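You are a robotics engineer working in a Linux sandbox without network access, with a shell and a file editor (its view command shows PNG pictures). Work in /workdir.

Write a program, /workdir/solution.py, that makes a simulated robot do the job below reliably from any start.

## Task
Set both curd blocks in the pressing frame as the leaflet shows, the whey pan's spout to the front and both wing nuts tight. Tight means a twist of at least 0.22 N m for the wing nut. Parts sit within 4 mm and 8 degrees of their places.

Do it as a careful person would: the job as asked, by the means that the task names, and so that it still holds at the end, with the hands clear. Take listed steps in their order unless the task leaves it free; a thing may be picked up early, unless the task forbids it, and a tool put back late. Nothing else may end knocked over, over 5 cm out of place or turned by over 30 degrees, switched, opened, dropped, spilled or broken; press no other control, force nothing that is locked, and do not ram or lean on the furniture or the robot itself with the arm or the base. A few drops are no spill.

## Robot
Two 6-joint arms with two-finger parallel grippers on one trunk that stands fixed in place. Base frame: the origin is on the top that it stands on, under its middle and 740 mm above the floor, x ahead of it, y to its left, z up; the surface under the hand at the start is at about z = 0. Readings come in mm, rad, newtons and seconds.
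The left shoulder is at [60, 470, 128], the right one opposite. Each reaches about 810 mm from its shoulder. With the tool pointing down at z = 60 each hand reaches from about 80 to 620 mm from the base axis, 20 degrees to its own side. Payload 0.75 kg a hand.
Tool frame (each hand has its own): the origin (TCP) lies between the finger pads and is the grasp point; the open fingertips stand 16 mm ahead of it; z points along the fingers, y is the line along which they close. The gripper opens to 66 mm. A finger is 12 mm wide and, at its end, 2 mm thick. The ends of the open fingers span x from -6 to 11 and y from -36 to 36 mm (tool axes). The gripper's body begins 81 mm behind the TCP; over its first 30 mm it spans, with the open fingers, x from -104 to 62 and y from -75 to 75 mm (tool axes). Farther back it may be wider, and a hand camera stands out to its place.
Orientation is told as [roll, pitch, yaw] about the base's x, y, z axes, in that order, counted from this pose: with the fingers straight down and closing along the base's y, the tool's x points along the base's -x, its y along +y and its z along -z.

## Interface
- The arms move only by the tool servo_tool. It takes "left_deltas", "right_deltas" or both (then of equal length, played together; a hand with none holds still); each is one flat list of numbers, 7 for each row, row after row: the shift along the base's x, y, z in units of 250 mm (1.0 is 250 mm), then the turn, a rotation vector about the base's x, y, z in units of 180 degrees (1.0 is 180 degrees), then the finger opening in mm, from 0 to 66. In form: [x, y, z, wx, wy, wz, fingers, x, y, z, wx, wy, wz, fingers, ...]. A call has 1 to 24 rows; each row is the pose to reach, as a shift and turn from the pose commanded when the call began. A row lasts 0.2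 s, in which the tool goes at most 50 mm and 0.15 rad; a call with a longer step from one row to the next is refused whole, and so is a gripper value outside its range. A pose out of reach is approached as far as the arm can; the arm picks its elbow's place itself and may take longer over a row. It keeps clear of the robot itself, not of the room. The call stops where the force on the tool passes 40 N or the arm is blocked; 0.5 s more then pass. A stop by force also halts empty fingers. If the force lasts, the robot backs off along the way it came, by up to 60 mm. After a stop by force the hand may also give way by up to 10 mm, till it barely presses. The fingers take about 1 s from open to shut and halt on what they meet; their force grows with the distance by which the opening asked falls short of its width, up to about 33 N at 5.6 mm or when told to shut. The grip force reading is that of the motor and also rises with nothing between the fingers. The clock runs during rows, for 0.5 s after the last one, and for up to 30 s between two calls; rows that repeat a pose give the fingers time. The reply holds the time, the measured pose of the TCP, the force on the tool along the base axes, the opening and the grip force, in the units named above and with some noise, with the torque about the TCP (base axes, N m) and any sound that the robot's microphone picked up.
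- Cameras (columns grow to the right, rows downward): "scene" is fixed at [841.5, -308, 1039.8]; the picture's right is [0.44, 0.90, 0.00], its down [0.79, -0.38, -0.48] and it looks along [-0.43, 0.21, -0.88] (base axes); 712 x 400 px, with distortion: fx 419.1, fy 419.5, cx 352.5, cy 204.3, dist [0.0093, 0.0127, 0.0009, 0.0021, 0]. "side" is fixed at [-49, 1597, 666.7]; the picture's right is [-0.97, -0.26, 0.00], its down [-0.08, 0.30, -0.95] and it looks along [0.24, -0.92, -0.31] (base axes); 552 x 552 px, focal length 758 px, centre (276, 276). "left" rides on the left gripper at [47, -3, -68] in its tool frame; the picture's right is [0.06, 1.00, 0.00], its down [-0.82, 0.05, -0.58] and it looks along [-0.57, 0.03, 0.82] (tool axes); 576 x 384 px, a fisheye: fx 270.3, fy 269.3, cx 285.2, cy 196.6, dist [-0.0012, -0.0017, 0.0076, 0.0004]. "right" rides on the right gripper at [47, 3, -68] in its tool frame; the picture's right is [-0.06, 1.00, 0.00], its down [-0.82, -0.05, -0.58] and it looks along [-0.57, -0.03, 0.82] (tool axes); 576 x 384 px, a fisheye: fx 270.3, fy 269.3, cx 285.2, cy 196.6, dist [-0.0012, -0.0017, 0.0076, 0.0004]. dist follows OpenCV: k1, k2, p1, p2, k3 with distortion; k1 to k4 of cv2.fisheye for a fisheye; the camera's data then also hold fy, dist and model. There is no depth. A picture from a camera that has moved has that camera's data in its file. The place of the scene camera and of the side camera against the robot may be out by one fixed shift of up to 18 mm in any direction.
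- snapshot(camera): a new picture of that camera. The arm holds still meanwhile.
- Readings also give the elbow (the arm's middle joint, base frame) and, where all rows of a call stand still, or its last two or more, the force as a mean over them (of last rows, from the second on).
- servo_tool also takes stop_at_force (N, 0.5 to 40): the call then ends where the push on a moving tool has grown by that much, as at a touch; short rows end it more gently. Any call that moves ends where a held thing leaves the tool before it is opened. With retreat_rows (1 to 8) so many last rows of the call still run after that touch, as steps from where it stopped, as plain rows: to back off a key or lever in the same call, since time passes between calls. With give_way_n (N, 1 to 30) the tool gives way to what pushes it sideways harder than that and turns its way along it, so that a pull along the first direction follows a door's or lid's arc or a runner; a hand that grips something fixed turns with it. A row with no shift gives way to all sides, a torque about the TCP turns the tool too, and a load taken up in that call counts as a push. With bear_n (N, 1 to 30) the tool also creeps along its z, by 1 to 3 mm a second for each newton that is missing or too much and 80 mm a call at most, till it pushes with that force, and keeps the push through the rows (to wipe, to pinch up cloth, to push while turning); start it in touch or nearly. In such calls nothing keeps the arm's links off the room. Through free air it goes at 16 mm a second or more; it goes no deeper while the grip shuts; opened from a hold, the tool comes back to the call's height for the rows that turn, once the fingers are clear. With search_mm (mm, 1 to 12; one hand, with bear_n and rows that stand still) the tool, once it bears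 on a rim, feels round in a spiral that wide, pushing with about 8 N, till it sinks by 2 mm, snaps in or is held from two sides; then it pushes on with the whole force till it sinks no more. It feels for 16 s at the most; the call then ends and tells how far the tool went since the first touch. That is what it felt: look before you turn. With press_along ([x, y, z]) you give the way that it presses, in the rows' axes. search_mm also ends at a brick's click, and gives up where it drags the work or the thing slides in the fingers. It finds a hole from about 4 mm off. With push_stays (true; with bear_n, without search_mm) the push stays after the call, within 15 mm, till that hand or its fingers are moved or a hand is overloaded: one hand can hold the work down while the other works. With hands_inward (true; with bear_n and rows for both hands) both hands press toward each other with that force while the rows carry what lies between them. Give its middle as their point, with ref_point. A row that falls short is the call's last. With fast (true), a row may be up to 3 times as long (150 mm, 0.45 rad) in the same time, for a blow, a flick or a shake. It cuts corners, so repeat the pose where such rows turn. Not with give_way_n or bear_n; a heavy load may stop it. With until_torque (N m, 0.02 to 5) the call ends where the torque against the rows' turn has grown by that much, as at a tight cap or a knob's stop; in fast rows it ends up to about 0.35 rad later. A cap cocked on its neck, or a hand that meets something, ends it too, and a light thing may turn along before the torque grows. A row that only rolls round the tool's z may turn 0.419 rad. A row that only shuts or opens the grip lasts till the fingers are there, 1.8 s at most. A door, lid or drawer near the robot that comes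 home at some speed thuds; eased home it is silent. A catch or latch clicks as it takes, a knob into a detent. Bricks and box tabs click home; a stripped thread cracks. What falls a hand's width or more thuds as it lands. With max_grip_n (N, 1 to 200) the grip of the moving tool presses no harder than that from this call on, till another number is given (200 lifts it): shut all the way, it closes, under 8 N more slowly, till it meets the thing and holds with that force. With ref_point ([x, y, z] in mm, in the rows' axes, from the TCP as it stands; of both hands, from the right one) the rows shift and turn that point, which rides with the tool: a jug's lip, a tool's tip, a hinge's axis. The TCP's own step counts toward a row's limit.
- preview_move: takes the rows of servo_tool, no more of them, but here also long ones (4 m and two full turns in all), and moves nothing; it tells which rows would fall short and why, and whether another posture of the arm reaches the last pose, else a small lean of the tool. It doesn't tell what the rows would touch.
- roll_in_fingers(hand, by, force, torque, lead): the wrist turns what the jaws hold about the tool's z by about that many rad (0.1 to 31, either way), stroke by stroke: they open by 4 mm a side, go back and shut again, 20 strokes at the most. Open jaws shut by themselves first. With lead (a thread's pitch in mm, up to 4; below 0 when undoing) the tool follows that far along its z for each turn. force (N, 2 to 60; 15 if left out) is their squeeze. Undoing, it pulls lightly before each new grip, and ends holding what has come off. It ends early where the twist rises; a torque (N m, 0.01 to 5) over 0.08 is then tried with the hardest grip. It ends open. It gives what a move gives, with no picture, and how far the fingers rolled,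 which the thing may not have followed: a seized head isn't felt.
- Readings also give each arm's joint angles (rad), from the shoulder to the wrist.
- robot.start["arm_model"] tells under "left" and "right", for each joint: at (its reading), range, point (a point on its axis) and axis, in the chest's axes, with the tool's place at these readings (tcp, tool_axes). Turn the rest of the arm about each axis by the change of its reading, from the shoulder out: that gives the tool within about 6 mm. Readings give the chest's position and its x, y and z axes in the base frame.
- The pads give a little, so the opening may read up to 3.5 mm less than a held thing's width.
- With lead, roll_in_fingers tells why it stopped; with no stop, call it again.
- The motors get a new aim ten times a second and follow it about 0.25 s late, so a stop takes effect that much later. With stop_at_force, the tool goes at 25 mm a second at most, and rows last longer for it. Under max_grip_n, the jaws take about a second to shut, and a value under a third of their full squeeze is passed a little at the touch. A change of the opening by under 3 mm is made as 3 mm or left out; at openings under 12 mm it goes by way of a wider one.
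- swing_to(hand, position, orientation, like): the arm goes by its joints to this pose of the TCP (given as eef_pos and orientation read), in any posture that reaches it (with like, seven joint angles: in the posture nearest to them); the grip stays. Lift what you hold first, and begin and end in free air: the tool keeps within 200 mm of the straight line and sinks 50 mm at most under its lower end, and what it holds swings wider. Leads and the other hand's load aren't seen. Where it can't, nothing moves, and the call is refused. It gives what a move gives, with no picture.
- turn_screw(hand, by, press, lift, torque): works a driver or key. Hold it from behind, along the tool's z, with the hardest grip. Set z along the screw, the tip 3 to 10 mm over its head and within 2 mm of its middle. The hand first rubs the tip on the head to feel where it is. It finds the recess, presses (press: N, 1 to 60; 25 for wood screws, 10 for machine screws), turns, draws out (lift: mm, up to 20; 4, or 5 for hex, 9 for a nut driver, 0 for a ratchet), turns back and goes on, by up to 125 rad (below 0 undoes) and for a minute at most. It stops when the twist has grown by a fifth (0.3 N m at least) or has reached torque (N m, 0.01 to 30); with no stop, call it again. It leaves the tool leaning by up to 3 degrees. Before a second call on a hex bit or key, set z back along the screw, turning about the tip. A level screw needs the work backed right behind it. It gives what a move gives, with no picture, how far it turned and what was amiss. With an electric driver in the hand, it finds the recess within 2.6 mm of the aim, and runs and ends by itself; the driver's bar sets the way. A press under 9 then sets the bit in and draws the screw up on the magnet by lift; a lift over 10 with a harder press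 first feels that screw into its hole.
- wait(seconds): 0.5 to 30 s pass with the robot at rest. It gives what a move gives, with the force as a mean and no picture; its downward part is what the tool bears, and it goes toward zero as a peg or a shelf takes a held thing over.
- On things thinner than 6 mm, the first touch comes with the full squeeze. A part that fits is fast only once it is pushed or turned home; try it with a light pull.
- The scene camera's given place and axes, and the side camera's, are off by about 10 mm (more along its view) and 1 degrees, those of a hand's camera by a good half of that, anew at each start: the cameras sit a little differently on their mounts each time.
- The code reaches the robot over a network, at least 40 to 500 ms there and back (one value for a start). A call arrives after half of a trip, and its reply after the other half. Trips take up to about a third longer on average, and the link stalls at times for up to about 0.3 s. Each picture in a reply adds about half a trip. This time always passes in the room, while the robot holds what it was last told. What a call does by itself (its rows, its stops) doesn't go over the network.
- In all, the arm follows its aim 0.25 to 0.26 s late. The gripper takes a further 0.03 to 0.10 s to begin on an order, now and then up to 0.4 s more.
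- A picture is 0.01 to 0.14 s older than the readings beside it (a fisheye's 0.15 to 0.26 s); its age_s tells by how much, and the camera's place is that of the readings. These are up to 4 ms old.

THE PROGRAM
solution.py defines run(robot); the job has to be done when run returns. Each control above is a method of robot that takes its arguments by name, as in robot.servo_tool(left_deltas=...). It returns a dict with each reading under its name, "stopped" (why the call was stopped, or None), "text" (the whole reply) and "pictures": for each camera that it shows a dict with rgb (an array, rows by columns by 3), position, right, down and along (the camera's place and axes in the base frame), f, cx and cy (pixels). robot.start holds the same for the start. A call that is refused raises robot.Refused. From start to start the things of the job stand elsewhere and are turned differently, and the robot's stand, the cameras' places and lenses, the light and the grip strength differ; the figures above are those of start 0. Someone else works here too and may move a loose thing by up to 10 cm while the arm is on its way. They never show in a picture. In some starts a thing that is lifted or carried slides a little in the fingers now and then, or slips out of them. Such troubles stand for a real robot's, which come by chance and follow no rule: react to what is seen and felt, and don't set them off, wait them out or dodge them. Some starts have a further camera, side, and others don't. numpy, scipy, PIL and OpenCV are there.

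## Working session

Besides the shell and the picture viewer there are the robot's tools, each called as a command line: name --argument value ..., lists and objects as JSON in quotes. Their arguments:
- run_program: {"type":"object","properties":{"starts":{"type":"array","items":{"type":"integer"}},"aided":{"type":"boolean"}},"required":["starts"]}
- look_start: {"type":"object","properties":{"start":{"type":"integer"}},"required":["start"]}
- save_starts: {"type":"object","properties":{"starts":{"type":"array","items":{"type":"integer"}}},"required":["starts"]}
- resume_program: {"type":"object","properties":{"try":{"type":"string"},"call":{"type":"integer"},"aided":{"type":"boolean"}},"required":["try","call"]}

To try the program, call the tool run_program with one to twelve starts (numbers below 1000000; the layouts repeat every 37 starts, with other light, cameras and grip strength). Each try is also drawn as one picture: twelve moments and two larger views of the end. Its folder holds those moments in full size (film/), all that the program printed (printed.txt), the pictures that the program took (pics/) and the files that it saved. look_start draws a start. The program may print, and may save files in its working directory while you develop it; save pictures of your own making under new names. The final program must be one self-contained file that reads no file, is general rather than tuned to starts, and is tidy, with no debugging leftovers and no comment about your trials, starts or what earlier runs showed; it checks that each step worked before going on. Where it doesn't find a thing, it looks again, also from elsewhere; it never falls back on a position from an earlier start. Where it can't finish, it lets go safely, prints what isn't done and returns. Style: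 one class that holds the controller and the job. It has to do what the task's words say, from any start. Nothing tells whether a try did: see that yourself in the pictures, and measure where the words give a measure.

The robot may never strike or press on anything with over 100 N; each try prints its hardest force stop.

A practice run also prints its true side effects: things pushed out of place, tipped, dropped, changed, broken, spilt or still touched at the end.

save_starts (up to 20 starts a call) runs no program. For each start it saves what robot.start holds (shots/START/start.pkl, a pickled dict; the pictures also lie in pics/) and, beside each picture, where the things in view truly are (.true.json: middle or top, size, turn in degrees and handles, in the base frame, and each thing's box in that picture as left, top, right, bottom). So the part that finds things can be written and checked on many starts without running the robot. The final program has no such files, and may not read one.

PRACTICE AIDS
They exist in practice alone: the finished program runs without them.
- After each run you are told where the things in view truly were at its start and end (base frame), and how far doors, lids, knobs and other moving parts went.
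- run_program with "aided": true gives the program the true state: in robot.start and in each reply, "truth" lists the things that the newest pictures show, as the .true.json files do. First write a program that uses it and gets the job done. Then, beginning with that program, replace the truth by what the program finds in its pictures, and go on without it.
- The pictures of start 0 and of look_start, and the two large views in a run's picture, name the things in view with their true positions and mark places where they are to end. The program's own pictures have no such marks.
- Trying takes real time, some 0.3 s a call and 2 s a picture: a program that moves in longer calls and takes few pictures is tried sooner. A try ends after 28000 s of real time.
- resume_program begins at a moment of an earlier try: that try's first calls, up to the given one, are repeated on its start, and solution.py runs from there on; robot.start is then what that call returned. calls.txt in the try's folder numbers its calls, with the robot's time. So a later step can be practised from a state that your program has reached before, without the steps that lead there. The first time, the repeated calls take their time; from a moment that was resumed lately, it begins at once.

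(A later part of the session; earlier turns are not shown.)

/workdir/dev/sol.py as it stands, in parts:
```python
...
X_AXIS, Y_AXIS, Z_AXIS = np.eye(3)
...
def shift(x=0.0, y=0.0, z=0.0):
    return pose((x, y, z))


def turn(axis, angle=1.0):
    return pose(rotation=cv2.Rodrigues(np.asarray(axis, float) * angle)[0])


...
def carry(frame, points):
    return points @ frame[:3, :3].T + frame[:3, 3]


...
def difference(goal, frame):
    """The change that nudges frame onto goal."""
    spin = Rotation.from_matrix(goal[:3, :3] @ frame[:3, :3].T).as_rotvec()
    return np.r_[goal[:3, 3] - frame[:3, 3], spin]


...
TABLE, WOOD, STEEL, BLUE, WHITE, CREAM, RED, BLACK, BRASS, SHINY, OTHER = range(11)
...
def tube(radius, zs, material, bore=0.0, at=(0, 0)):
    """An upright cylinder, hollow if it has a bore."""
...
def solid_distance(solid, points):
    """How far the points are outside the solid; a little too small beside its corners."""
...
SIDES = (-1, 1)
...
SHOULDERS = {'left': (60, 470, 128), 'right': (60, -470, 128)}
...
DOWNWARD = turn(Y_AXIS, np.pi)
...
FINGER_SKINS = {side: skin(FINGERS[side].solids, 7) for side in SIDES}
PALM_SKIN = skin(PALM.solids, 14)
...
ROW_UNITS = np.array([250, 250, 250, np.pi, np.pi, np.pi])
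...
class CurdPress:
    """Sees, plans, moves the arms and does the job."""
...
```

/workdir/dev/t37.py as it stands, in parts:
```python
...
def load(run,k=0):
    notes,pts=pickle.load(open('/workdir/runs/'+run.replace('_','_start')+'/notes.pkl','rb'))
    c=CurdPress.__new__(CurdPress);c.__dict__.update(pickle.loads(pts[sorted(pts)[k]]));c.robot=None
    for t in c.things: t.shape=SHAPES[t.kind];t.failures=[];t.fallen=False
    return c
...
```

```bash
cd /workdir; cat src/6_skills.py src/7_nuts.py src/8_job.py src/9_run.py
```

```text
    # ------------------------------------------------------------ taking and putting

    def go(self, arm, tool, **options):
        """Moves to a pose by a free way; False if there is none."""
        legs = self.route(arm, nearest_posture(arm.side, tool))
        return bool(legs) and not self.travel(arm, *zip(legs, PACES), **options)

    def park(self, arm):
        rest = self.outlook(arm, 0, 200, 0, tilt=0)
        if np.linalg.norm(difference(rest, self.pose_of(arm))[:3]) > 40:
            self.go(arm, rest)

    def approach(self, arm, goal, check, opening=None):
        """Moves to the pose that goal() gives, with a halt for check() before the way down,
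        on which the fingers take up the opening."""
        planned = nearest_posture(arm.side, goal())
        legs = self.route(arm, planned, opening)
        if not legs or self.travel(arm, *zip(legs[:2], PACES), hold=2) or not check():
            return False
        arm.fingers = opening or arm.fingers
        down = np.reshape(legs[2], (-1, 6)) + nearest_posture(arm.side, goal()) - planned
        return not self.travel(arm, (down, PACES[2]), hold=2)

    def lift(self, arm, height):
        posture = nearest_posture(arm.side, shift(z=height) @ self.pose_of(arm))
        self.glide(arm, chain(arm.side, posture)[6], 8, hold=2)

    def settle(self, arm, goal, sideways, upright, tries, eye=None, **options):
        """Brings the tool to the pose that goal() gives, with a look from eye's camera before
        each correction. Tells whether it has come within these bounds."""
        for attempt in range(tries + 1):
            if eye:
                self.look(eye, arm.load)
            error = difference(goal(), self.pose_of(arm))
            spin, reach = error[3:], np.zeros((1, 3))
            if arm.load:
                reach = (carry(self.pose_of(arm.load), SOLES[arm.load.kind])
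                         - self.pose_of(arm)[:3, 3])
            miss = error[:3] + np.cross(spin, reach)
            if (np.hypot(miss[:, 0], miss[:, 1]).max() < sideways
                    and np.abs(miss[:, 2]).max() < upright and np.linalg.norm(spin) < 0.03):
                return True
            if attempt == tries or self.glide(arm, goal(), 6, hold=2, **options):
                return False

    def take(self, plan):
        """Picks the thing up; False if it is not as planned, or the grip misses it or lets it
        slide, in which case it is put back."""
        arm, thing, grip = plan.arm, plan.thing, plan.grip
        self.park(self.other(arm))
        thing.base = thing.base @ turn(Z_AXIS, plan.start)
        expected = self.pose_of(thing)

        def goal(height=APPROACH):
            return shift(z=height) @ self.pose_of(thing) @ grip.tool

        def as_planned(near=False):
            self.drift(thing, 2, 0.04)
            shot = self.look(arm)
            outline = shot.seen.get(id(thing))
            if self.support(shot, thing) < 0.55 and (near or outline and outline.share > 0.5):
                thing.trust = 0
            self.discover(shot)
            moved = difference(self.pose_of(thing), expected)
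            room = self.room(arm.side, solve_joints(arm.side, goal(0)), grip.opening,
                             self.surroundings(thing), 1)
            return (thing.trust > 0 and room > -1 and np.linalg.norm(moved[:3]) < 14
                    and np.linalg.norm(moved[3:]) < 0.25)

        if not (self.approach(arm, goal, as_planned, grip.opening) and as_planned(near=True)):
            return False
        self.settle(arm, goal, 2, 6, 2)
        if not self.glide(arm, goal(1), 8, hold=2):
            self.settle(arm, lambda: goal(0), 1.2, 1.5, 3)
            self.set_fingers(arm, 0, max_grip_n=HANDLING[thing.kind].force)
        if not max(grip.width - 5 - grip.give, 0.5 * grip.width) < arm.opening < grip.width + 3:
            self.set_fingers(arm, grip.opening)
            self.lift(arm, APPROACH)
            return False
        origin = Record(on=thing.parent, place=self.local_pose(thing), play=8)
        self.hand_over(thing, arm)
        arm.load, arm.grip, arm.least_width, thing.fallen = thing, grip, 0.5 * arm.opening, False
        self.burden(arm, HANDLING[thing.kind].sag)
        self.loosen(thing, self.sway(thing))
        self.lift(arm, APPROACH)
        self.look(arm, thing)
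        pads = carry(inverse(self.local_pose(thing)), PAD_MIDDLE) - carry(grip.tool, PAD_MIDDLE)
        if np.linalg.norm(pads) > 7:
            self.lift(arm, min(expected[2, 3] - self.pose_of(thing)[2, 3], 0))
            self.release(arm, origin)
        return bool(arm.load)

    @staticmethod
    def burden(arm, sag):
        """Allows for a load that makes the shoulder sag by so much more, or less."""
        arm.leads[1:3] += sag * np.array([(-1, 0.4), (-0.4, 0.1)])
        arm.lead_doubt[1:3] += np.eye(2) * (0.25 * sag) ** 2

    def unload(self, arm, opening):
        thing, arm.load = arm.load, None
        thing.shape = SHAPES[thing.kind]
        self.burden(arm, -HANDLING[thing.kind].sag)
        self.set_fingers(arm, opening)

    def off_seat(self, thing, seat):
        """How far the thing is from its seat: sideways, and upward at its highest end."""
        frame = inverse(self.seat_pose(seat)) @ self.pose_of(thing)
        return np.hypot(frame[0, 3], frame[1, 3]), carry(frame, SOLES[thing.kind])[:, 2].max()

    def target(self, seat, share):
        """The seat, shifted by up to a share of its play toward its true place in the frame."""
        frame, target = self.pose_of(self.frame), self.seat_pose(seat)
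        if seat.on is None or seat.on is self.frame:
            return target
        x, y, _ = carry(inverse(frame), target[:3, 3])
        way = frame[:3, :2] @ (-x, -wrapped(y, RING_Y))
        return shift(*unit(way) * min(np.linalg.norm(way), share * seat.play)) @ target

    def viewpoints(self, arm, bar):
        """Poses of the tool from which its camera sees both ends of the held bar, best first."""
        bodies, number = self.bodies(arm), [id(thing) for thing in self.known()].index(id(bar))
        frame, views = self.pose_of(bar), []
        marks = carry(frame, np.array([(0, y, 18) for y in (-124, -100, -70, 70, 100, 124)]))
        bounds = carry(frame, np.array(list(itertools.product((-18, 18), (-144, 144), (-20, 18)))))
        for angle, distance, height, tilt in itertools.product(
                np.radians(np.arange(0, 360, 12)), (170, 200, 230, 260), (40, 80), (-0.1, 0.15)):
            tool = (shift(*frame[:3, 3]) @ turn(Z_AXIS, angle) @ shift(-distance, 0, height)
                    @ turn(Y_AXIS, -tilt) @ DOWNWARD)
            cost = self.strain(arm, tool) + 2.5 * np.sin(angle) ** 4 + distance / 100
            camera = tool @ arm.mount
            eye = camera[:3, 3]
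            if cost < np.inf and np.all(np.abs(unit(bounds - eye) @ camera[:3, :2]) < (0.72, 0.58)):
                fingers = [(FINGERS[side], tool @ shift(y=side * FULL_OPENING / 2))
                           for side in SIDES]
                hidden = (np.sum(cast(eye, unit(marks - eye), bodies)[1] != number)
                          + np.sum(cast(eye, unit(bounds - eye), fingers)[1] >= 0))
                views.append((cost + 0.5 * hidden, tool))
        return [tool for _, tool in sorted(views, key=lambda view: view[0])]

    def post_witness(self, holder):
        """Sets the other hand to watch the bar, which hides the studs from the camera of the
        hand that holds it. Gives the arm that is to look."""
        arm, bar = self.other(holder), holder.load
        arm.fingers, around = FULL_OPENING, obstacles(self.bodies(arm))
        for tool in self.viewpoints(arm, bar):
            room = self.room(arm.side, solve_joints(arm.side, tool), FULL_OPENING, around, 30)
            if room >= 30 and self.go(arm, tool, hold=2):
                self.loosen(bar, np.r_[8 * self.local_pose(bar)[:3, 1], 0, 0, 0][:, None])
                return arm
        return holder

    def holding_pose(self, plan, height, share=0.25):
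        """The pose of the tool that holds the thing so high over the place that it is offered to.
        A nut may lean a little for the arm to reach it."""
        seat, grip = plan.seat, inverse(self.local_pose(plan.thing))
        frame = (shift(*seat.play * plan.aside, height) @ self.target(seat, share)
                 @ turn(Z_AXIS, plan.end))
        return (reachable(plan.arm.side, frame, grip) if seat.threaded else frame) @ grip

    def in_reach(self, plan):
        tool = self.holding_pose(plan, plan.seat.rims[0])
        return within_range(solve_joints(plan.arm.side, tool) - self.joint_errors(plan.arm))

    def sinks_home(self, plan):
        """Lowers the held thing the rest of its way; False if something holds it up."""
        def goal():
            return self.holding_pose(plan, plan.seat.drop, 0.6)

        if plan.seat.drop < plan.seat.rims[-1] - 6:
            self.settle(plan.arm, goal, 1.2, 1.5, 3, touching=True)
        return self.pose_of(plan.arm)[2, 3] - goal()[2, 3] < 5

    def pass_rim(self, plan, rim, eye):
        """Lines the held thing up over a rim and lowers it, in one place after another; True
        once it is past the rim, and after the last rim all the way down."""
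        arm, thing, seat = plan.arm, plan.thing, plan.seat
        for aside in plan.aside + OFFERS:
            plan.aside = aside
            if not self.in_reach(plan):
                break
            self.glide(arm, self.holding_pose(plan, rim + 4.5), 6, hold=2,
                       touching=rim < seat.rims[0])
            self.settle(arm, lambda: self.holding_pose(plan, rim + 4), 0.45 * seat.play + 0.1,
                        2.5, 6, eye, touching=rim < seat.rims[0])
            for _ in range(2):
                self.glide(arm, self.holding_pose(plan, max(rim - 6, seat.drop)), 4, hold=2,
                           touching=True)
                self.look(eye, thing)
                if self.off_seat(thing, seat)[1] < max(rim - 2.5, seat.drop + 2.8, seat.play):
                    if rim > seat.rims[-1] or self.sinks_home(plan):
                        return True
                    self.look(eye, thing)
                    break
        return False

    def put(self, plan):
        """Carries the held thing to its seat and lowers it into it; False if it does not go in."""
        arm, thing, seat = plan.arm, plan.thing, plan.seat

        def still_fits():
            self.loosen(thing, 0.5 * self.sway(thing))
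            self.look(arm, thing)
            return self.in_reach(plan)

        plan.aside = np.zeros(2)
        if not self.approach(arm, lambda: self.holding_pose(plan, seat.rims[0] + 15), still_fits):
            return False
        eye = self.post_witness(arm) if thing.kind == 'bar' and seat.on else arm
        self.look(eye, thing)
        return all(self.pass_rim(plan, rim, eye) for rim in seat.rims)

    def lose(self, thing):
        """Notes that the thing is no longer where it was believed to be, and may have toppled."""
        x, y, _ = carry(self.pose_of(thing), thing.shape.middle)
        self.admit(thing, shift(x, y), None, (1, 1, 0.1, 0, 0, 0))
        thing.trust, thing.fallen = 0, thing.kind in TOPPLING

    def rests_in(self, arm, thing, seat, left):
        """Looks whether the thing has dropped into the seat from the pose where it was left."""
        parent = seat.on and self.frame
        view = inverse(self.pose_of(parent))
        left, place = view @ left, view @ self.seat_pose(seat)
        yaw = wrapped(heading(left), thing.shape.period) if thing.shape.period else 0
        hidden = thing.kind == 'curd' and seat.on

        def suppose(frame):
            self.admit(thing, frame, parent, (0, 0, 0.4, 0.003, 0.003, 0))
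            self.drift(thing, 1.5, 0.02)

        suppose(place if hidden else shift(*left[:2, 3], place[2, 3]) @ turn(Z_AXIS, yaw))
        thing.trust = 2
        if hidden and self.shows_curd(self.take_picture(arm), self.seat_pose(seat)):
            return True
        if hidden:
            suppose(left)
        shot = self.look(arm, thing, left)
        sideways, upward = self.off_seat(thing, seat)
        if (self.support(shot, thing, 0.45) > (0.25 if seat.on else 0.7)
                and sideways < seat.play + 2.5 and upward < 4 and not hidden):
            return True
        thing.trust = 2 * bool(seat.on and self.support(shot, thing) > 0.6)
        return False

    def release(self, arm, seat):
        """Lets go over the seat, draws back and looks; True if the thing rests in the seat."""
        thing = arm.load
        self.unload(arm, arm.grip.opening)
        left = self.pose_of(thing)
        for height in (APPROACH + 10, 35):
            self.lift(arm, height)
            if self.rests_in(arm, thing, seat, left):
                return True
        if not thing.trust:
            self.lose(thing)
            self.discover(self.look(arm))
        return False

    def put_aside(self, arm):
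        """Puts the held thing down on a free place on the table, letting it go a little above
        that if the fingertips are in the way."""
        self.park(self.other(arm))
        thing = arm.load
        grip = Record(tool=inverse(self.local_pose(thing)), opening=arm.grip.opening)
        around = self.surroundings(thing)
        rest = -max(lean(grip.tool @ DOWNWARD) - 1, 0) * (thing.kind in TOPPLING)
        for drop, seat in itertools.product(
                (0, 3, 8), itertools.islice(self.free_seats(thing, rest), 20)):
            seat.rims, seat.drop = [drop], drop
            end = self.stance(arm, thing, seat.place, grip, (drop, drop + 15), around, 5)[1]
            if end is not None and self.put(Record(thing=thing, arm=arm, seat=seat, end=end)):
                self.release(arm, seat)
                return
        raise Stuck(f'there is no place to put the {thing.kind} down')

    # ------------------------------------------------------------ the wing nuts

    def catch_thread(self, plan):
        """Turns the held nut onto its stud; True if it then withstands a light pull."""
        arm, nut, seat = plan.arm, plan.thing, plan.seat

        def screw(angle, drop, **options):
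            stud, grip = self.seat_pose(seat), inverse(self.local_pose(nut))
            top = stud @ shift(z=drop) @ turn(Z_AXIS, heading(inverse(stud) @ self.pose_of(nut)))
            path = [nearest_posture(arm.side, top @ turn(Z_AXIS, -part * angle), grip)
                    for part in np.linspace(0, 1, 25)]
            return self.travel(arm, (path, 8), hold=2, touching=True, **options)

        start = arm.joints[5]
        if screw(STROKE_END - start, seat.drop - 0.5, until_torque=0.15):
            screw(start - arm.joints[5] - 0.3, 0)
            return False
        pulled = nearest_posture(arm.side, shift(z=4.5) @ self.pose_of(nut),
                                 inverse(self.local_pose(nut)))
        self.glide(arm, chain(arm.side, pulled)[6], 3, hold=2, touching=True)
        self.loosen(nut, np.c_[self.sway(nut), (0, 0, 0, 0, 0, 0.15)])
        self.look(arm, nut)
        caught = self.off_seat(nut, seat)[1] < 1.5
        if caught:
            self.relax(arm)
        return caught

    def stroke(self, arm, step):
        """Turns the fork on by step a row; True if the nut is tight before the stroke's end."""
        tight = False
        if self.roll(arm, STROKE_END, FORK_OPENING, step, until_torque=0.12):
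            for _ in range(14):
                self.roll(arm, solve_joints(arm.side, arm.aim)[5] + 0.03, FORK_OPENING)
                tight = -arm.torque @ arm.reading[:3, 2] > TIGHT_TWIST
                if tight:
                    break
            self.roll(arm, arm.joints[5] - 0.15, FORK_OPENING)
        self.set_fingers(arm, FULL_OPENING)
        return tight

    def tighten(self, nut):
        """Runs the nut down its stud, half a turn a stroke, until it is tight on the bar."""
        arm, stud = nut.arm, shift(0, np.sign(nut.base[1, 3]) * STUD_Y)

        def follow_nut(turned):
            rest = self.local_pose(nut)
            place = stud @ shift(z=rest[2, 3] - PITCH * turned / (2 * np.pi))
            for doubt in (0.15, 0.6):
                self.admit(nut, place @ turn(Z_AXIS, heading(rest) - turned), self.frame,
                           (0.3, 0.3, 0.4, 0.003, 0.003, doubt))
                if self.support(self.look(arm), nut) > 0.65:
                    break
            return self.local_pose(nut)[2, 3] - BAR_TOP

        def goal(height=APPROACH):
            joints = nearest_posture(arm.side, shift(z=height) @ self.pose_of(nut) @ FORK)
            joints[5] = wrapped(joints[5] + STROKE_END - ACROSS, np.pi) - STROKE_END + ACROSS
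            return chain(arm.side, joints)[6]

        self.park(self.other(arm))
        arm.fingers, nut.tight = FULL_OPENING, False
        if not any(self.go(arm, goal(), hold=2) for _ in range(3)):
            raise Stuck('a wing nut cannot be reached')
        gap = follow_nut(0)
        for _ in range(24):
            start = solve_joints(arm.side, goal(0))[5] - self.joint_errors(arm)[5]
            self.roll(arm, start, FULL_OPENING)
            self.settle(arm, lambda: goal(0), 1.5, 1.5, 3)
            self.relax(arm)
            tight = self.stroke(arm, 0.39 if gap > 2.5 else 0.08)
            gap = follow_nut(max(arm.joints[5] - start - FORK_PLAY, 0))
            if tight and gap < 2:
                self.lift(arm, APPROACH)
                nut.tight = True
                return
        raise Stuck('a wing nut does not get tight')

    # ------------------------------------------------------------ the job

    def look_around(self, arm, outlook):
        self.park(self.other(arm))
        arm.fingers = FULL_OPENING
        if self.go(arm, self.outlook(arm, *outlook), hold=2):
            if not arm.calibrated:
                arm.calibrated = self.calibrate_fingers(self.take_picture(arm))
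            self.discover(self.look(arm))

    def search(self, things):
        """Looks for those of the things that are missing: near where they were, then all round."""
        views = [(arm, outlook) for outlooks in (MORE_OUTLOOKS, OUTLOOKS) for arm in self.arms
                 for outlook in outlooks]
        for thing in things:
            if thing.trust == 0:
                views.sort(key=lambda view: np.linalg.norm(
                    carry(self.outlook(view[0], *view[1]), np.array([-90, 0, 270]))
                    - self.pose_of(thing)[:3, 3]))
        for arm, outlook in views:
            if any(thing.trust < 1 for thing in things):
                self.look_around(arm, outlook)
        missing = [thing.kind for thing in things if thing.trust < 1 and thing is not self.leaflet]
        if missing:
            raise Stuck('not found: ' + ', '.join(missing))

    def survey(self):
        """Calibrates the hands and finds all things, first with one hand, then with the other."""
        left, right = self.arms
        for arm in self.arms:
            posture = solve_joints(arm.side, self.outlook(arm, *OUTLOOKS[0]))
            self.travel(arm, ([posture], PACES[1]), hold=2)
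            arm.calibrated = self.calibrate_fingers(self.take_picture(arm))
        self.doubt[right.offset.start, right.offset.start] = 0
        for outlook in OUTLOOKS:
            self.look_around(right, outlook)
        self.loosen_waist(right)
        for outlook in OUTLOOKS[::-1]:
            self.look_around(left, outlook)
        self.search(self.things)
        frame = self.frame
        frame.base = frame.base @ turn(Z_AXIS, np.pi * round(heading(frame.base) / np.pi))

    def move(self, plan):
        """Takes the thing to the plan's seat; True if it rests there."""
        arm, thing, seat = plan.arm, plan.thing, plan.seat
        try:
            if not self.take(plan):
                return (bool(thing.parent and seat.on)
                        and self.rests_in(arm, thing, seat, self.pose_of(thing)))
            for _ in range(3 if seat.threaded else 1):
                if seat.threaded:
                    tool = self.seat_pose(seat) @ inverse(self.local_pose(thing))
                    plan.end = solve_joints(arm.side, tool)[5] + STROKE_END
                if self.put(plan) and (not seat.threaded or self.catch_thread(plan)):
                    return self.release(arm, seat)
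            self.put_aside(arm)
        except Slipped:
            if self.off_seat(thing, seat)[0] < seat.play + 3:
                return self.release(arm, seat)
            self.lose(thing)
            self.unload(arm, FULL_OPENING)
            self.lift(arm, APPROACH)
            self.discover(self.look(arm))
        return False

    def install(self, kind, on, place):
        """Gets a part of this kind into its seat, a place in the axes of the thing it rests on."""
        handling = HANDLING[kind]
        seat = Record(on=on, place=place, rims=handling.rims, drop=handling.drop,
                      play=handling.play, threaded=kind == 'nut')
        loose = [thing for thing in self.things
                 if thing.kind == kind and not any(thing is done for done in self.installed)]
        for _ in range(14):
            self.search(loose)
            wanted = [thing for thing in loose if thing.parent] or loose
            plan = self.plan(wanted, seat) or self.plan_clearing(wanted, seat)
            if plan is None:
                raise Stuck(f'the {kind} cannot be reached')
            thing = plan.thing
            thing.arm = plan.arm
            if not self.move(plan):
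                thing.failures.append(plan)
                thing.fallen = thing.fallen or thing.kind in TOPPLING and len(thing.failures) > 1
            elif plan.seat is seat:
                self.installed.append(thing)
                return thing
            else:
                thing.failures = []
        raise Stuck(f'the {kind} does not go into its seat')

    def assemble(self):
        """The leaflet's steps, in its order. The first nut is gone over again at the end, as the
        second may have drawn the bar down."""
        pan = self.install('pan', self.frame, shift(z=20))
        guide = self.install('guide', pan, shift(z=4))
        moulds = [self.install('mould', guide, shift(y=y)) for y in (RING_Y, -RING_Y)]
        for mould in moulds:
            self.install('curd', mould, shift(z=4))
        followers = [self.install('follower', mould, shift(z=50)) for mould in moulds]
        springs = [self.install('spring', follower, shift(z=12)) for follower in followers]
        for spring in springs:
            self.install('pad', spring, shift(z=32))
        self.install('bar', self.frame, shift(z=SHOULDER_Z))
        for side in SIDES:
            self.tighten(self.install('nut', self.frame, shift(0, side * STUD_Y, STUD_TOP - 3)))
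        self.tighten(self.installed[-2])

    def stand_back(self, arm):
        """Puts down what the hand still holds, at worst on what is under it, and parks the arm."""
        if arm.load:
            with contextlib.suppress(Stuck, Slipped):
                self.put_aside(arm)
        if arm.load:
            with contextlib.suppress(Slipped):
                drop = shift(z=-self.pose_of(arm.load)[2, 3])
                self.glide(arm, drop @ self.pose_of(arm), 4, stop_at_force=15)
            self.unload(arm, FULL_OPENING)
        self.park(arm)

    def run(self):
        try:
            self.survey()
            self.assemble()
        except (Stuck, self.robot.Refused) as trouble:
            left = [thing.kind for thing in self.things[2:]
                    if not any(thing is done for done in self.installed)]
            print(f'Not done, as {trouble}. Not in place: {", ".join(left) or "nothing"}. '
                  f'Wing nuts not tight: {2 - sum(thing.tight for thing in self.things)}.')
        for arm in self.arms:
            with contextlib.suppress(self.robot.Refused):
                self.stand_back(arm)


def run(robot):
    CurdPress(robot).run()
```

```bash
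cd /workdir/dev; export OPENBLAS_NUM_THREADS=1; cat t60.py; echo ------; cat t62.py; echo -----; cat rec.py; echo ----; cat build.py
```

```text
# clearance of the hand from the robot's own fixtures: at refusals and the least among accepted poses
from rp import *
import re
np.set_printoptions(precision=2,suppress=True,linewidth=200)
def gaps(side,rep):
    R=Rotation.from_euler('xyz',rep[side+'_orientation']).as_matrix();T=pose(rep[side+'_eef_pos'],R)@DOWNWARD;q=solve_joints(side,T);L=chain(side,q);w=rep[side+'_grip_width']
    F=carry(T,np.vstack([FINGER_SKINS[s]+(0,s*w/2,0) for s in SIDES]));P=carry(T,PALM_SKIN);A=carry(L[3],FOREARM_SKIN)
    so=FIXTURES.solids;k=2 if side=='left' else 4
    g=lambda pts,s:solid_distance(s,pts).min()
    up=carry(inverse(L[1]@shift(z=300)),P)
    return q,T,dict(Fplate=g(F,so[k]),Fbase=g(F,so[k+1]),Pbase=g(P,so[k+1]),Fmast=min(g(F,so[0]),g(F,so[1])),Pmast=min(g(P,so[0]),g(P,so[1])),Amast=g(A,so[1]),Pup=solid_distance(LIMB.solids[0],up).min())
ok=[]
for d in sorted(glob.glob('/workdir/runs/0[23]*_start*')):
    try: log=pickle.load(open(d+'/log.pkl','rb'))
    except Exception: continue
    for i,(n,k,rep) in enumerate(log):
        if n!='servo_tool' or not isinstance(rep,dict) or 'text' not in rep: continue
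        side='left' if 'left_deltas' in k else 'right';p=np.array(rep[side+'_eef_pos'])
        m=re.search(r'out of reach[^\n]*',rep['text'])
        if m:
            q,T,g=gaps(side,rep);print(d[-11:],i,side[0],p.round(),q,{a:round(float(b)) for a,b in g.items() if b<70},m[0][m[0].index('('):][:80])
        elif np.hypot(*(p-SHOULDERS[side])[:2])<190 or np.hypot(p[0]-20,p[1])<190:
            q,T,g=gaps(side,rep);ok.append((g,d[-11:],i,p.round(),q))
for key in ok[0][0]:
    s=sorted(ok,key=lambda e:e[0][key]);seen=set();out=[]
    for e in s:
        if e[1] not in seen: seen.add(e[1]);out.append('%s:%d %.0f'%(e[1].replace('start',''),e[2],e[0][key]))
    print(key,out[:6])
------
from rp import *
import re
np.set_printoptions(precision=2,suppress=True,linewidth=200)
rows=[]
for d in sorted(glob.glob('/workdir/runs/0[23]*_start*')):
    try: log=pickle.load(open(d+'/log.pkl','rb'))
    except Exception: continue
    for i,(n,k,rep) in enumerate(log):
        if n!='servo_tool' or not isinstance(rep,dict) or 'text' not in rep: continue
        side='left' if 'left_deltas' in k else 'right';p=np.array(rep[side+'_eef_pos']);r=np.hypot(*(p-SHOULDERS[side])[:2])
        if r>165: continue
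        R=Rotation.from_euler('xyz',rep[side+'_orientation']).as_matrix();T=pose(p,R)@DOWNWARD;u=unit((p-SHOULDERS[side])*(1,1,0))
        rows.append(('meet the robot' in rep['text'],d[-11:].replace('start',''),i,r,p[2],np.degrees(np.arcsin(T[:3,2]@u)),np.degrees(lean(T@DOWNWARD)),np.degrees(np.arctan2(T[:3,1]@u,T[:3,0]@u)),rep[side+'_grip_width'],side,T))
pickle.dump(rows,open('../tmp/near.pkl','wb'))
last=None
for r in rows:
    key=(r[0],r[1],round(r[3]/4),round(r[4]/20),round(r[5]/6))
    if key!=last: print('REF' if r[0] else '   ',r[1],r[2],'r %.0f z %.0f out-tilt %.0f lean %.0f roll %.0f w %.0f'%r[3:9])
    last=key
-----
import pickle, traceback
class Recorder:
    def __init__(s,robot): s.r=robot;s.start=robot.start;s.Refused=robot.Refused;s.log=[('start',{},robot.start)]
    def __getattr__(s,name):
        def call(**kw):
            rep=getattr(s.r,name)(**kw);s.log.append((name,kw,rep));return rep
        return call
    def save(s):
        for n,kw,rep in s.log:
            for c,p in list(rep.get('pictures',{}).items()):
                if 'rgb' in p: rep['pictures'][c]={**p,'rgb':cv2.imencode('.png',p['rgb'])[1]}
        pickle.dump(s.log,open('log.pkl','wb'))
----
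# python build.py            -> dev/sol.py
# python build.py final      -> solution.py (clean)
# python build.py rec ex5 [more] [@run:call]  -> solution.py with hooks (and a checkpoint to resume from)
import glob,sys,pickle,base64,zlib
src=''.join(open(f).read() for f in sorted(glob.glob('/workdir/src/[0-9]_*.py')))
open('/workdir/dev/sol.py','w').write(src)
if len(sys.argv)>1:
    extra=''
    for a in sys.argv[1:]:
        if a[0]=='@':
            run,call=a[1:].split(':');pts=pickle.load(open(glob.glob(f'/workdir/runs/{run}*/notes.pkl')[0],'rb'))[1]
            extra+='\nRESUME=(%d,%r)\n'%(int(call),base64.b64encode(zlib.compress(pts[int(call)])))
        elif a!='final': extra+='\n\n'+open('/workdir/dev/'+a+'.py').read()
    open('/workdir/solution.py','w').write(src+extra)
```

```bash
cd /workdir/runs; grep -h -o "[^.]*would meet[^.]*\." 03*/calls.txt 2>/dev/null | sort | uniq -c | sort -rn | head; ls 032_start68; head -c 1500 032_start68/calls.txt; tail -5 032_start68/trace.txt
```

```text
calls.txt
film
film.png
log.pkl
notes.pkl
pics
printed.txt
solution.py
trace.txt
1 0.8 s swing_to
2 3.8 s servo_tool
3 3.9 s snapshot
4 4.9 s swing_to
5 8.1 s servo_tool
6 8.2 s snapshot
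7 11.2 s servo_tool
8 12.9 s servo_tool
9 13.0 s snapshot
10 18.6 s servo_tool
11 18.7 s snapshot
12 22.9 s servo_tool
13 23.0 s snapshot
14 27.1 s servo_tool
15 27.2 s snapshot
16 30.8 s servo_tool
17 30.9 s snapshot
18 35.1 s servo_tool
19 38.7 s servo_tool
20 38.8 s snapshot
21 42.7 s servo_tool
22 42.8 s snapshot
23 46.4 s servo_tool
24 46.7 s snapshot
25 50.1 s servo_tool
26 50.2 s snapshot
27 53.4 s servo_tool
28 53.5 s snapshot
29 57.8 s servo_tool
30 62.0 s servo_tool
31 62.1 s snapshot
32 65.2 s servo_tool
33 65.3 s snapshot
34 67.9 s servo_tool
35 69.4 s servo_tool
36 70.8 s servo_tool
37 72.2 s servo_tool
38 74.0 s servo_tool
39 76.4 s servo_tool
40 76.5 s snapshot
41 81.1 s servo_tool
42 81.2 s snapshot
43 86.0 s servo_tool
44 86.2 s snapshot
45 88.3 s servo_tool
46 88.4 s snapshot
47 90.0 s servo_tool
48 90.1 s snapshot
49 91.7 s servo_tool
50 94.5 s servo_tool
51 94.6 s snapshot
52 101.7 s servo_tool
53 103.5 s servo_tool
54 103.6 s snapshot
55 106.1 s servo_tool
56 106.2 s snapshot
57 108.8 s servo_tool
58 110.3 s servo_tool
59 111.7 s servo_tool
60 113.1 s servo_tool
61 114.5 s servo_tool
62 116.9 s servo_tool
63 117.0 s snapshot
64 123.0 s servo_tool
65 123.1 s snapshot
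66 126.5 s servo_tool
67 126.6 s snapshot
68 129.0 s servo_tool
69 129.1 s snapshot
70 131.5 s servo_tool
71 131.6 s snapshot
72 133.0 s servo_tool
73 135.6 s servo_tool
74 135.7 s snapsho656 TAKE nut right tilt 40 cost 4.4 relay lean 0 to 0 [ 179.3 -424.4   -0. ]
   660 look r nut sup 0.90 rel [ -20.9 -363.9   -0. ] lean 0.1 yaw 32.0 | fr85 pa63 gu100 nu90
661 TEXT right hand out of reach, approached as far as the arm can: row 7 (row 7: the arm would meet the robot's body; short by 12.0 mm and 0.0 rad)
661 take failed nut
663 CHECKPOINT end
```

```bash
cd /workdir/dev; export OPENBLAS_NUM_THREADS=1; cat > t63.py <<'E'
import pickle,numpy as np
rows=pickle.load(open('../tmp/near.pkl','rb'))
last=None
for r in rows:
    if not r[1].startswith(('031','032')): continue
    key=(r[0],r[1],round(r[3]/4),round(r[4]/20),round(r[5]/6))
    if key!=last: print('REF' if r[0] else '   ',r[1],r[2],'r %.0f z %.0f out-tilt %.0f lean %.0f roll %.0f w %.0f'%r[3:9])
    last=key
E
python t63.py | head -90; cat ex5.py | head -80
```

```text
    031_37 218 r 156 z 130 out-tilt 2 lean 4 roll -148 w 34
    031_37 220 r 157 z 70 out-tilt 2 lean 3 roll -148 w 34
    031_37 222 r 157 z 41 out-tilt 2 lean 3 roll -148 w 34
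    031_37 225 r 157 z 70 out-tilt 3 lean 4 roll -147 w 18
    031_38 370 r 161 z 110 out-tilt -30 lean 30 roll -179 w 49
    031_38 372 r 163 z 48 out-tilt -30 lean 30 roll -178 w 49
    031_38 374 r 164 z 19 out-tilt -30 lean 30 roll -178 w 49
    031_38 375 r 162 z 17 out-tilt -31 lean 31 roll -178 w 49
    031_38 377 r 162 z 48 out-tilt -30 lean 30 roll -178 w 33
    031_39 246 r 153 z 112 out-tilt -14 lean 14 roll 178 w 66
    031_39 248 r 156 z 66 out-tilt -14 lean 14 roll 177 w 43
    031_39 250 r 155 z 36 out-tilt -14 lean 14 roll 178 w 43
    031_39 252 r 156 z 66 out-tilt -14 lean 14 roll 178 w 28
    031_42 114 r 153 z 144 out-tilt -29 lean 29 roll 175 w 66
    031_42 116 r 155 z 84 out-tilt -29 lean 29 roll 176 w 66
    031_42 118 r 156 z 54 out-tilt -29 lean 29 roll 176 w 66
    031_42 121 r 156 z 83 out-tilt -29 lean 29 roll 176 w 58
    031_42 342 r 149 z 113 out-tilt -17 lean 17 roll -179 w 49
    031_42 344 r 152 z 54 out-tilt -17 lean 17 roll -179 w 49
    031_42 346 r 152 z 24 out-tilt -17 lean 17 roll -179 w 49
    031_42 349 r 152 z 53 out-tilt -17 lean 17 roll -179 w 33
    031_47 12 r 161 z 291 out-tilt -14 lean 14 roll -178 w 66
    031_47 271 r 156 z 143 out-tilt -8 lean 8 roll 148 w 43
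    031_47 272 r 131 z 128 out-tilt -9 lean 10 roll 146 w 43
REF 031_47 274 r 130 z 104 out-tilt -9 lean 9 roll 145 w 43
    031_47 276 r 130 z 129 out-tilt -2 lean 3 roll 145 w 43
REF 031_47 278 r 130 z 105 out-tilt -2 lean 3 roll 145 w 43
    031_47 280 r 133 z 115 out-tilt -18 lean 18 roll 174 w 43
    031_47 282 r 132 z 70 out-tilt -19 lean 19 roll 175 w 43
    031_47 284 r 134 z 40 out-tilt -19 lean 19 roll 175 w 43
    031_47 286 r 135 z 72 out-tilt -18 lean 18 roll 175 w 28
    031_61 23 r 162 z 291 out-tilt -14 lean 15 roll 170 w 66
    031_61 293 r 158 z 113 out-tilt -35 lean 35 roll 171 w 49
    031_61 296 r 158 z 54 out-tilt -34 lean 35 roll 172 w 49
    031_61 298 r 159 z 25 out-tilt -34 lean 35 roll 171 w 49
    031_61 301 r 157 z 23 out-tilt -35 lean 35 roll 171 w 33
    031_61 302 r 159 z 54 out-tilt -34 lean 35 roll 171 w 33
    031_68 607 r 135 z 165 out-tilt -14 lean 29 roll 111 w 66
REF 031_68 609 r 132 z 102 out-tilt -15 lean 29 roll 111 w 20
    031_68 611 r 132 z 149 out-tilt -10 lean 13 roll 128 w 20
REF 031_68 613 r 131 z 99 out-tilt -10 lean 13 roll 129 w 34
    031_68 615 r 130 z 118 out-tilt -16 lean 21 roll 128 w 34
    031_68 617 r 132 z 137 out-tilt -14 lean 29 roll 111 w 34
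    031_68 619 r 132 z 120 out-tilt -10 lean 13 roll 128 w 34
REF 031_68 621 r 131 z 102 out-tilt -10 lean 13 roll 129 w 34
    031_68 623 r 133 z 122 out-tilt -15 lean 29 roll 111 w 34
REF 031_68 625 r 131 z 97 out-tilt -14 lean 29 roll 111 w 20
    031_68 627 r 132 z 136 out-tilt -15 lean 29 roll 111 w 20
REF 031_68 629 r 131 z 78 out-tilt -15 lean 29 roll 112 w 20
    031_68 631 r 132 z 123 out-tilt -15 lean 29 roll 111 w 20
REF 031_68 633 r 130 z 92 out-tilt -14 lean 29 roll 111 w 20
    031_68 635 r 130 z 137 out-tilt -15 lean 29 roll 111 w 20
REF 031_68 637 r 131 z 80 out-tilt -14 lean 29 roll 111 w 20
    031_68 639 r 132 z 137 out-tilt -15 lean 29 roll 111 w 20
REF 031_68 641 r 131 z 73 out-tilt -15 lean 30 roll 112 w 20
    031_68 643 r 131 z 138 out-tilt -14 lean 29 roll 111 w 20
REF 031_68 645 r 130 z 90 out-tilt -15 lean 29 roll 111 w 20
    031_68 647 r 133 z 138 out-tilt -14 lean 29 roll 111 w 20
REF 031_68 649 r 133 z 61 out-tilt -14 lean 29 roll 111 w 20
    031_68 651 r 129 z 138 out-tilt -15 lean 29 roll 110 w 20
REF 031_68 653 r 130 z 94 out-tilt -15 lean 29 roll 111 w 20
    031_68 655 r 132 z 121 out-tilt -15 lean 29 roll 111 w 20
REF 031_68 657 r 131 z 76 out-tilt -15 lean 29 roll 111 w 20
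    031_69 340 r 165 z 22 out-tilt -34 lean 34 roll -179 w 33
    031_71 12 r 163 z 292 out-tilt -14 lean 14 roll 175 w 66
    031_73 12 r 161 z 290 out-tilt -15 lean 15 roll -177 w 66
    032_68 1 r 132 z 175 out-tilt -21 lean 29 roll 125 w 66
REF 032_68 3 r 131 z 103 out-tilt -21 lean 29 roll 127 w 34
    032_68 5 r 129 z 158 out-tilt -26 lean 37 roll 123 w 34
REF 032_68 7 r 128 z 100 out-tilt -26 lean 37 roll 124 w 34
    032_68 9 r 130 z 176 out-tilt -21 lean 29 roll 125 w 34
REF 032_68 11 r 130 z 99 out-tilt -21 lean 30 roll 126 w 34
    032_68 13 r 129 z 100 out-tilt -26 lean 37 roll 123 w 34
REF 032_68 15 r 129 z 99 out-tilt -26 lean 38 roll 123 w 34
    032_68 17 r 131 z 190 out-tilt -21 lean 30 roll 125 w 34
REF 032_68 19 r 130 z 99 out-tilt -22 lean 30 roll 127 w 34
    032_68 21 r 130 z 147 out-tilt -16 lean 21 roll 128 w 34
REF 032_68 23 r 130 z 100 out-tilt -16 lean 21 roll 128 w 34
    032_68 25 r 131 z 160 out-tilt -26 lean 37 roll 123 w 34
REF 032_68 27 r 129 z 100 out-tilt -26 lean 38 roll 123 w 34
    032_68 29 r 129 z 190 out-tilt -21 lean 29 roll 125 w 34
    032_68 31 r 129 z 99 out-tilt -26 lean 38 roll 123 w 34
REF 032_68 33 r 129 z 98 out-tilt -26 lean 38 roll 123 w 34
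    032_68 35 r 130 z 151 out-tilt -18 lean 37 roll 109 w 34
REF 032_68 37 r 129 z 99 out-tilt -18 lean 37 roll 109 w 20
    032_68 39 r 130 z 146 out-tilt -21 lean 29 roll 125 w 20
REF 032_68 41 r 132 z 95 out-tilt -21 lean 30 roll 126 w 34
    032_68 43 r 129 z 136 out-tilt -27 lean 39 roll -139 w 34
    032_68 44 r 127 z 134 out-tilt -30 lean 46 roll -62 w 34
REF 032_68 46 r 126 z 103 out-tilt -30 lean 46 roll -61 w 34
import time as _time
np.set_printoptions(precision=1,suppress=True,linewidth=200)
LINES=[]
def say(*a): LINES.append(' '.join(str(x) for x in a))
NOTES=[]
def both(*a): say(*a)
def note(t): NOTES.append(t)
class Dev(CurdPress):
    k=0;first=0;cur=None
    def n(s): return s.first+len(s.robot.log)-1
    def survey(s):
        if not s.first: super().survey();both(s.n(),'frame',s.pose_of(s.frame)[:2,3],'%.0f'%np.degrees(heading(s.pose_of(s.frame))))
    def look(s,arm,watched=None,elsewhere=None):
        shot=super().look(arm,watched,elsewhere);s.mark(shot,watched);return shot
    def mark(s,shot,watched):
        s.robot.notes[s.n()]=dict(state=s.state.copy(),poses=[(t.kind,s.pose_of(t)) for t in s.known()],cam=s.pose_of(shot.arm.camera),tool=s.pose_of(shot.arm),
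            out=[(o.item.kind,o.support,s.linearise(shot,o)[0].astype(np.float32),o.found.astype(np.float32),o.normals.astype(np.float32),o.score.astype(np.float32)) for o in shot.seen.values()])
        txt='';w=watched or (s.cur and s.cur.thing)
        if w:
            txt='%s sup %.2f'%(w.kind,s.support(shot,w))
            if s.cur and s.cur.thing is w:
                T=inverse(s.seat_pose(s.cur.seat))@s.pose_of(w);txt+=' rel %s lean %.1f yaw %.1f'%(T[:3,3],np.degrees(lean(T)),np.degrees(wrapped(heading(T),np.pi)))
                if s.cur.arm.load: d=difference(s.local_pose(w),inverse(s.cur.arm.grip.tool));txt+=' inhand %s %s'%(-d[:3],-np.degrees(d[3:]))
        tr=[t for t in s.robot.log[-1][2].get('truth',()) if w and w.kind=='bar' and t['name']=='pressing bar']
        if tr:
            c0=s.pose_of(s.frame)[:2,3];c0=np.array([220,-90])+50*np.round((c0-(220,-90))/50);txt='ERR %s '%((inverse(s.pose_of(s.frame))@s.pose_of(w))[:3,3]+(0,0,9)-(np.array(tr[0]['centre'])-(*c0,0)))+txt
        say('  ',s.n(),'look',shot.arm.side[0],txt,'|',' '.join('%s%.0f'%(o.item.kind[:2],o.support*100) for o in shot.seen.values()))
    def try_patch(s,shot,thing,spots):
        old=None if thing.base is None else s.pose_of(thing)[:3,3];r=super().try_patch(shot,thing,spots)
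        if r and old is not None: (both if s.cur else say)(s.n(),'refound',thing.kind,old,'->',s.pose_of(thing)[:3,3],'lean %.0f'%np.degrees(lean(s.pose_of(thing))))
        return r
    def glide(s,arm,goal,pace=12,**k):
        r=super().glide(arm,goal,pace,**k);d=difference(s.pose_of(arm),goal)
        say('  ',s.n(),'glide err',d[:3],np.degrees(d[3:]),'F',arm.force,'w',arm.opening,r or '');return r
    def roll(s,arm,angle,opening,*a,**k):
        r=super().roll(arm,angle,opening,*a,**k)
        say('  ',s.n(),'roll q6 %.3f'%arm.joints[5],a,'tool',(inverse(s.pose_of(s.frame))@s.pose_of(arm))[:3,3],'F',arm.force,'T %.2f %.2f %.2f'%tuple(arm.torque),'w',arm.opening,r);return r
    def take_readings(s,rep):
        super().take_readings(rep)
        ex=[l for l in rep.get('text','').split('\n') if not l.startswith(('left_','right_','chest','clock','left joints allow','right joints allow','stops so far'))]
        if ex: (say if 'torque grew' in str(ex) else both)(s.n(),'TEXT',' / '.join(ex)[:330])
    def set_fingers(s,arm,opening,**k):
        r=super().set_fingers(arm,opening,**k);say('  ',s.n(),'fingers',opening,'->',arm.opening,'F',arm.force);return r
    def take(s,plan):
        s.cur=plan;say(s.n(),'TAKE',plan.thing.kind,plan.arm.side,'tilt %.0f cost %.1f'%(np.degrees(lean(plan.grip.tool@DOWNWARD)),plan.cost),'relay' if plan.seat.on is None else '','lean %.0f to %.0f'%(np.degrees(lean(s.pose_of(plan.thing))),np.degrees(lean(plan.seat.place))),s.pose_of(plan.thing)[:3,3])
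        r=super().take(plan)
        if not r: both(s.n(),'take failed',plan.thing.kind)
        return r
    def put(s,plan):
        s.cur=plan;say(s.n(),'PUT',(plan.arm.leads[1:3]*1e3).ravel());r=super().put(plan)
        if not r: both(s.n(),'put failed',plan.thing.kind)
        return r
    def release(s,arm,seat):
        k=arm.load.kind;r=super().release(arm,seat)
        if not r: both(s.n(),'not seated',k)
        return r
    def catch_thread(s,plan):
        r=super().catch_thread(plan)
        if not r: both(s.n(),'not caught')
        return r
    def stroke(s,arm,step):
        r=super().stroke(arm,step)
        if r: both(s.n(),'tight',arm.side,'gap %.1f'%(s.local_pose(s.nut)[2,3]-BAR_TOP))
        return r
    def shows_curd(s,shot,seat):
        r=super().shows_curd(shot,seat);shot.seen={};say('  ',s.n(),'shows curd',r);return r
    def lose(s,thing): both(s.n(),'LOST',thing.kind,s.pose_of(thing)[:3,3]);super().lose(thing)
    def install(s,kind,*a,**k):
        s.k+=1
        if s.k<=len(s.installed): return s.installed[s.k-1]
        s.checkpoint(kind);return super().install(kind,*a,**k)
    def tighten(s,nut):
        if nut.tight and not all(t.tight for t in s.things if t.kind=='nut'): return
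        s.checkpoint('tighten');s.nut=nut;s.cur=Record(thing=nut,arm=nut.arm,seat=Record(on=s.frame,place=shift(0,np.sign(nut.base[1,3])*STUD_Y,STUD_TOP-3)));return super().tighten(nut)
    def sinks_home(s,plan):
        r=super().sinks_home(plan)
        if not r: both(s.n(),'held up',plan.thing.kind)
        return r
    def checkpoint(s,tag):
        d={k:v for k,v in s.__dict__.items() if k not in('robot','cur','k','first')};s.robot.points[s.n()]=pickle.dumps(d);say(s.n(),'CHECKPOINT',tag)
```

```bash
cd /workdir/dev; cat > ex13.py <<'E'
import re
def run(robot):
    c=CurdPress(robot);arm=c.arms[1]
    first=True
    for az in (20,70,-30):
      for tilt,roll in ((0,0),(15,0),(30,0),(45,0),(30,60)):
        out=[]
        for z in (15,40,70,100,115,140):
            def P(r,z): return shift(*SHOULDERS['right'][:2])@turn(Z_AXIS,np.radians(az))@shift(r,0,z)@turn(Y_AXIS,np.radians(tilt))@turn(Z_AXIS,np.radians(roll))@DOWNWARD
            rs=[200]+list(range(160,94,-3))
            rows=np.concatenate([np.r_[difference(P(r,z),arm.reading)/ROW_UNITS,34] for r in rs]).tolist()
            try: t=robot.preview_move(right_deltas=rows)['text']
            except robot.Refused as e: t='REFUSED '+str(e)
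            m=re.findall(r'row (\d+)',t)
            if first and m: print(t[:900]);first=False
            out.append('z%d:%s%s'%(z,rs[int(m[0])-1] if m else '-','b' if 'meet' in t else ''))
        print(az,tilt,roll,' '.join(out))
E
python build.py ex13
```

```text
(no output)
```

run_program --starts '[0]' --aided true

```text
start 0: the program ran to its end; ended at 8 s after 90 calls; force stops 0; side effects: none; picture: runs/033_start0/film.png
truly, at the start (base frame, mm): whey pan middle [269.0, 236.0, 9.0], turned -96.0 degrees; mould guide middle [424.0, 214.0, 15.0], turned 63.0 degrees; baby mould middle [462.0, -181.0, 33.0], turned 122.0 degrees; curd block middle [348.0, -289.0, 23.0], turned -72.0 degrees; mould follower middle [678.0, -317.0, 18.0], turned -125.0 degrees; press spring middle [270.0, -559.0, 20.0], turned 52.0 degrees; spring pad middle [258.0, -12.0, 9.0], turned 103.0 degrees; baby mould middle [503.0, -342.0, 33.0], turned -9.0 degrees; curd block middle [425.0, -328.0, 23.0], turned -92.0 degrees; mould follower middle [150.0, -351.0, 18.0], turned 15.0 degrees; press spring middle [439.0, -410.0, 20.0], turned 47.0 degrees; spring pad middle [281.0, 426.0, 9.0], turned -151.0 degrees; pressing bar middle [469.0, 384.0, 9.0], turned 2.0 degrees; wing nut middle [218.0, -244.0, 13.0], turned -81.0 degrees; wing nut middle [266.0, -344.0, 13.0], turned -109.0 degrees; leaflet middle [664.0, 49.0, 133.0], turned -95.0 degrees
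truly, at the end (base frame, mm): whey pan middle [269.0, 236.0, 9.0], turned -96.0 degrees; mould guide middle [424.0, 214.0, 15.0], turned 63.0 degrees; baby mould middle [462.0, -181.0, 33.0], turned 122.0 degrees; curd block middle [348.0, -289.0, 23.0], turned -72.0 degrees; mould follower middle [678.0, -317.0, 18.0], turned -125.0 degrees; press spring middle [270.0, -559.0, 20.0], turned 52.0 degrees; spring pad middle [258.0, -12.0, 9.0], turned 103.0 degrees; baby mould middle [503.0, -342.0, 33.0], turned -9.0 degrees; curd block middle [425.0, -328.0, 23.0], turned -92.0 degrees; mould follower middle [150.0, -351.0, 18.0], turned 15.0 degrees; press spring middle [439.0, -410.0, 20.0], turned 47.0 degrees; spring pad middle [281.0, 426.0, 9.0], turned -151.0 degrees; pressing bar middle [469.0, 384.0, 9.0], turned 2.0 degrees; wing nut middle [218.0, -244.0, 13.0], turned -81.0 degrees; wing nut middle [266.0, -344.0, 13.0], turned -109.0 degrees; leaflet middle [664.0, 49.0, 133.0], turned -95.0 degrees
right hand would fall short: row 10, 11, 12, 13, 14, 15, 16, 17, 18, 19, 20, 21, 22, 23 (row 10: the arm would meet the robot's body; short by 4.0 mm and 0.0 rad; no clear posture reaches the last pose from here)
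20 0 0 z15:136b z40:127b z70:121b z100:- z115:- z140:-
20 15 0 z15:124b z40:124b z70:124b z100:- z115:- z140:-
20 30 0 z15:118b z40:127b z70:127b z100:- z115:- z140:-
20 45 0 z15:115b z40:127b z70:127b z100:- z115:- z140:-
20 30 60 z15:151b z40:151b z70:151b z100:97b z115:- z140:-
70 0 0 z15:133b z40:124b z70:118b z100:- z115:- z140:-
70 15 0 z15:121b z40:118b z70:121b z100:- z115:- z140:-
70 30 0 z15:115b z40:124b z70:124b z100:- z115:- z140:-
70 45 0 z15:112b z40:124b z70:124b z100:- z115:- z140:-
70 30 60 z15:133b z40:136b z70:136b z100:97b z115:- z140:-
-30 0 0 z15:130b z40:124b z70:118b z100:- z115:- z140:-
-30 15 0 z15:118b z40:121b z70:121b z100:- z115:- z140:-
-30 30 0 z15:115b z40:121b z70:121b z100:- z115:- z140:-
-30 45 0 z15:112b z40:124b z70:124b z100:- z115:- z140:-
-30 30 60 z15:151b z40:154b z70:154b z100:97b z115:- z140:-
```

```bash
cd /workdir/dev; export OPENBLAS_NUM_THREADS=1; cat > t64.py <<'E'
from rp import *
rows=pickle.load(open('../tmp/near.pkl','rb'))
for R,Z in ((113,86),(113,75),(110,80)):
    ref=[];ok=[]
    for r in rows:
        side,T,w=r[9],r[10],r[8]
        P=carry(T,np.vstack([FINGER_SKINS[s]+(0,s*w/2,0) for s in SIDES]+[PALM_SKIN]))
        g=solid_distance(tube(R,(0,Z),OTHER,at=SHOULDERS[side][:2]),P).min()
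        (ref if r[0] else ok).append((round(g),r[1],r[2]))
    print(R,Z,'refused',sorted(g for g,_,_ in ref));print('   ',sorted(ref)[-5:]);print('   ok',sorted(ok)[:14])
E
python t64.py
```

```text
113 86 refused [-6, -3, -3, -2, -2, -2, -2, -1, -1, -1, 0, 0, 0, 0, 0, 0, 0, 0, 0, 1, 1, 1, 1, 2, 2, 2, 2, 3, 3, 4, 4, 5]
    [(3, '032_68', 3), (3, '032_68', 55), (4, '031_47', 274), (4, '031_47', 278), (5, '031_68', 609)]
   ok [(-6, '023_11', 205), (-1, '030_26', 422), (-1, '030_26', 423), (-1, '031_37', 223), (0, '023_25', 212), (0, '030_26', 420), (0, '030_26', 421), (0, '030_28', 283), (0, '031_37', 222), (0, '031_37', 224), (1, '030_28', 280), (1, '032_68', 31), (2, '023_11', 202), (2, '032_68', 13)]
113 75 refused [-2, -2, -1, -1, 0, 1, 3, 3, 4, 4, 4, 5, 5, 6, 8, 9, 10, 10, 10, 10, 11, 11, 11, 12, 12, 12, 12, 13, 13, 14, 15, 15]
    [(13, '031_68', 609), (13, '032_68', 27), (14, '032_68', 3), (15, '031_47', 274), (15, '031_47', 278)]
   ok [(-2, '023_11', 205), (-1, '030_26', 422), (0, '030_26', 420), (0, '030_26', 421), (1, '030_26', 423), (3, '031_37', 223), (4, '023_25', 212), (4, '030_28', 283), (4, '031_37', 222), (5, '023_11', 202), (5, '023_22', 287), (5, '023_22', 288), (5, '031_47', 282), (6, '023_22', 286)]
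110 80 refused [-2, 0, 0, 1, 1, 2, 3, 3, 4, 4, 4, 5, 5, 5, 5, 5, 5, 6, 6, 6, 6, 6, 7, 7, 7, 7, 7, 8, 8, 9, 10, 10]
    [(8, '031_68', 609), (8, '032_68', 27), (9, '032_68', 3), (10, '031_47', 274), (10, '031_47', 278)]
   ok [(-2, '023_11', 205), (2, '030_26', 422), (3, '030_26', 420), (3, '030_26', 421), (4, '030_26', 423), (4, '031_37', 222), (4, '031_37', 223), (5, '023_11', 202), (5, '023_25', 212), (5, '030_28', 283), (5, '031_37', 224), (6, '030_28', 280), (7, '023_11', 207), (7, '023_22', 287)]
```

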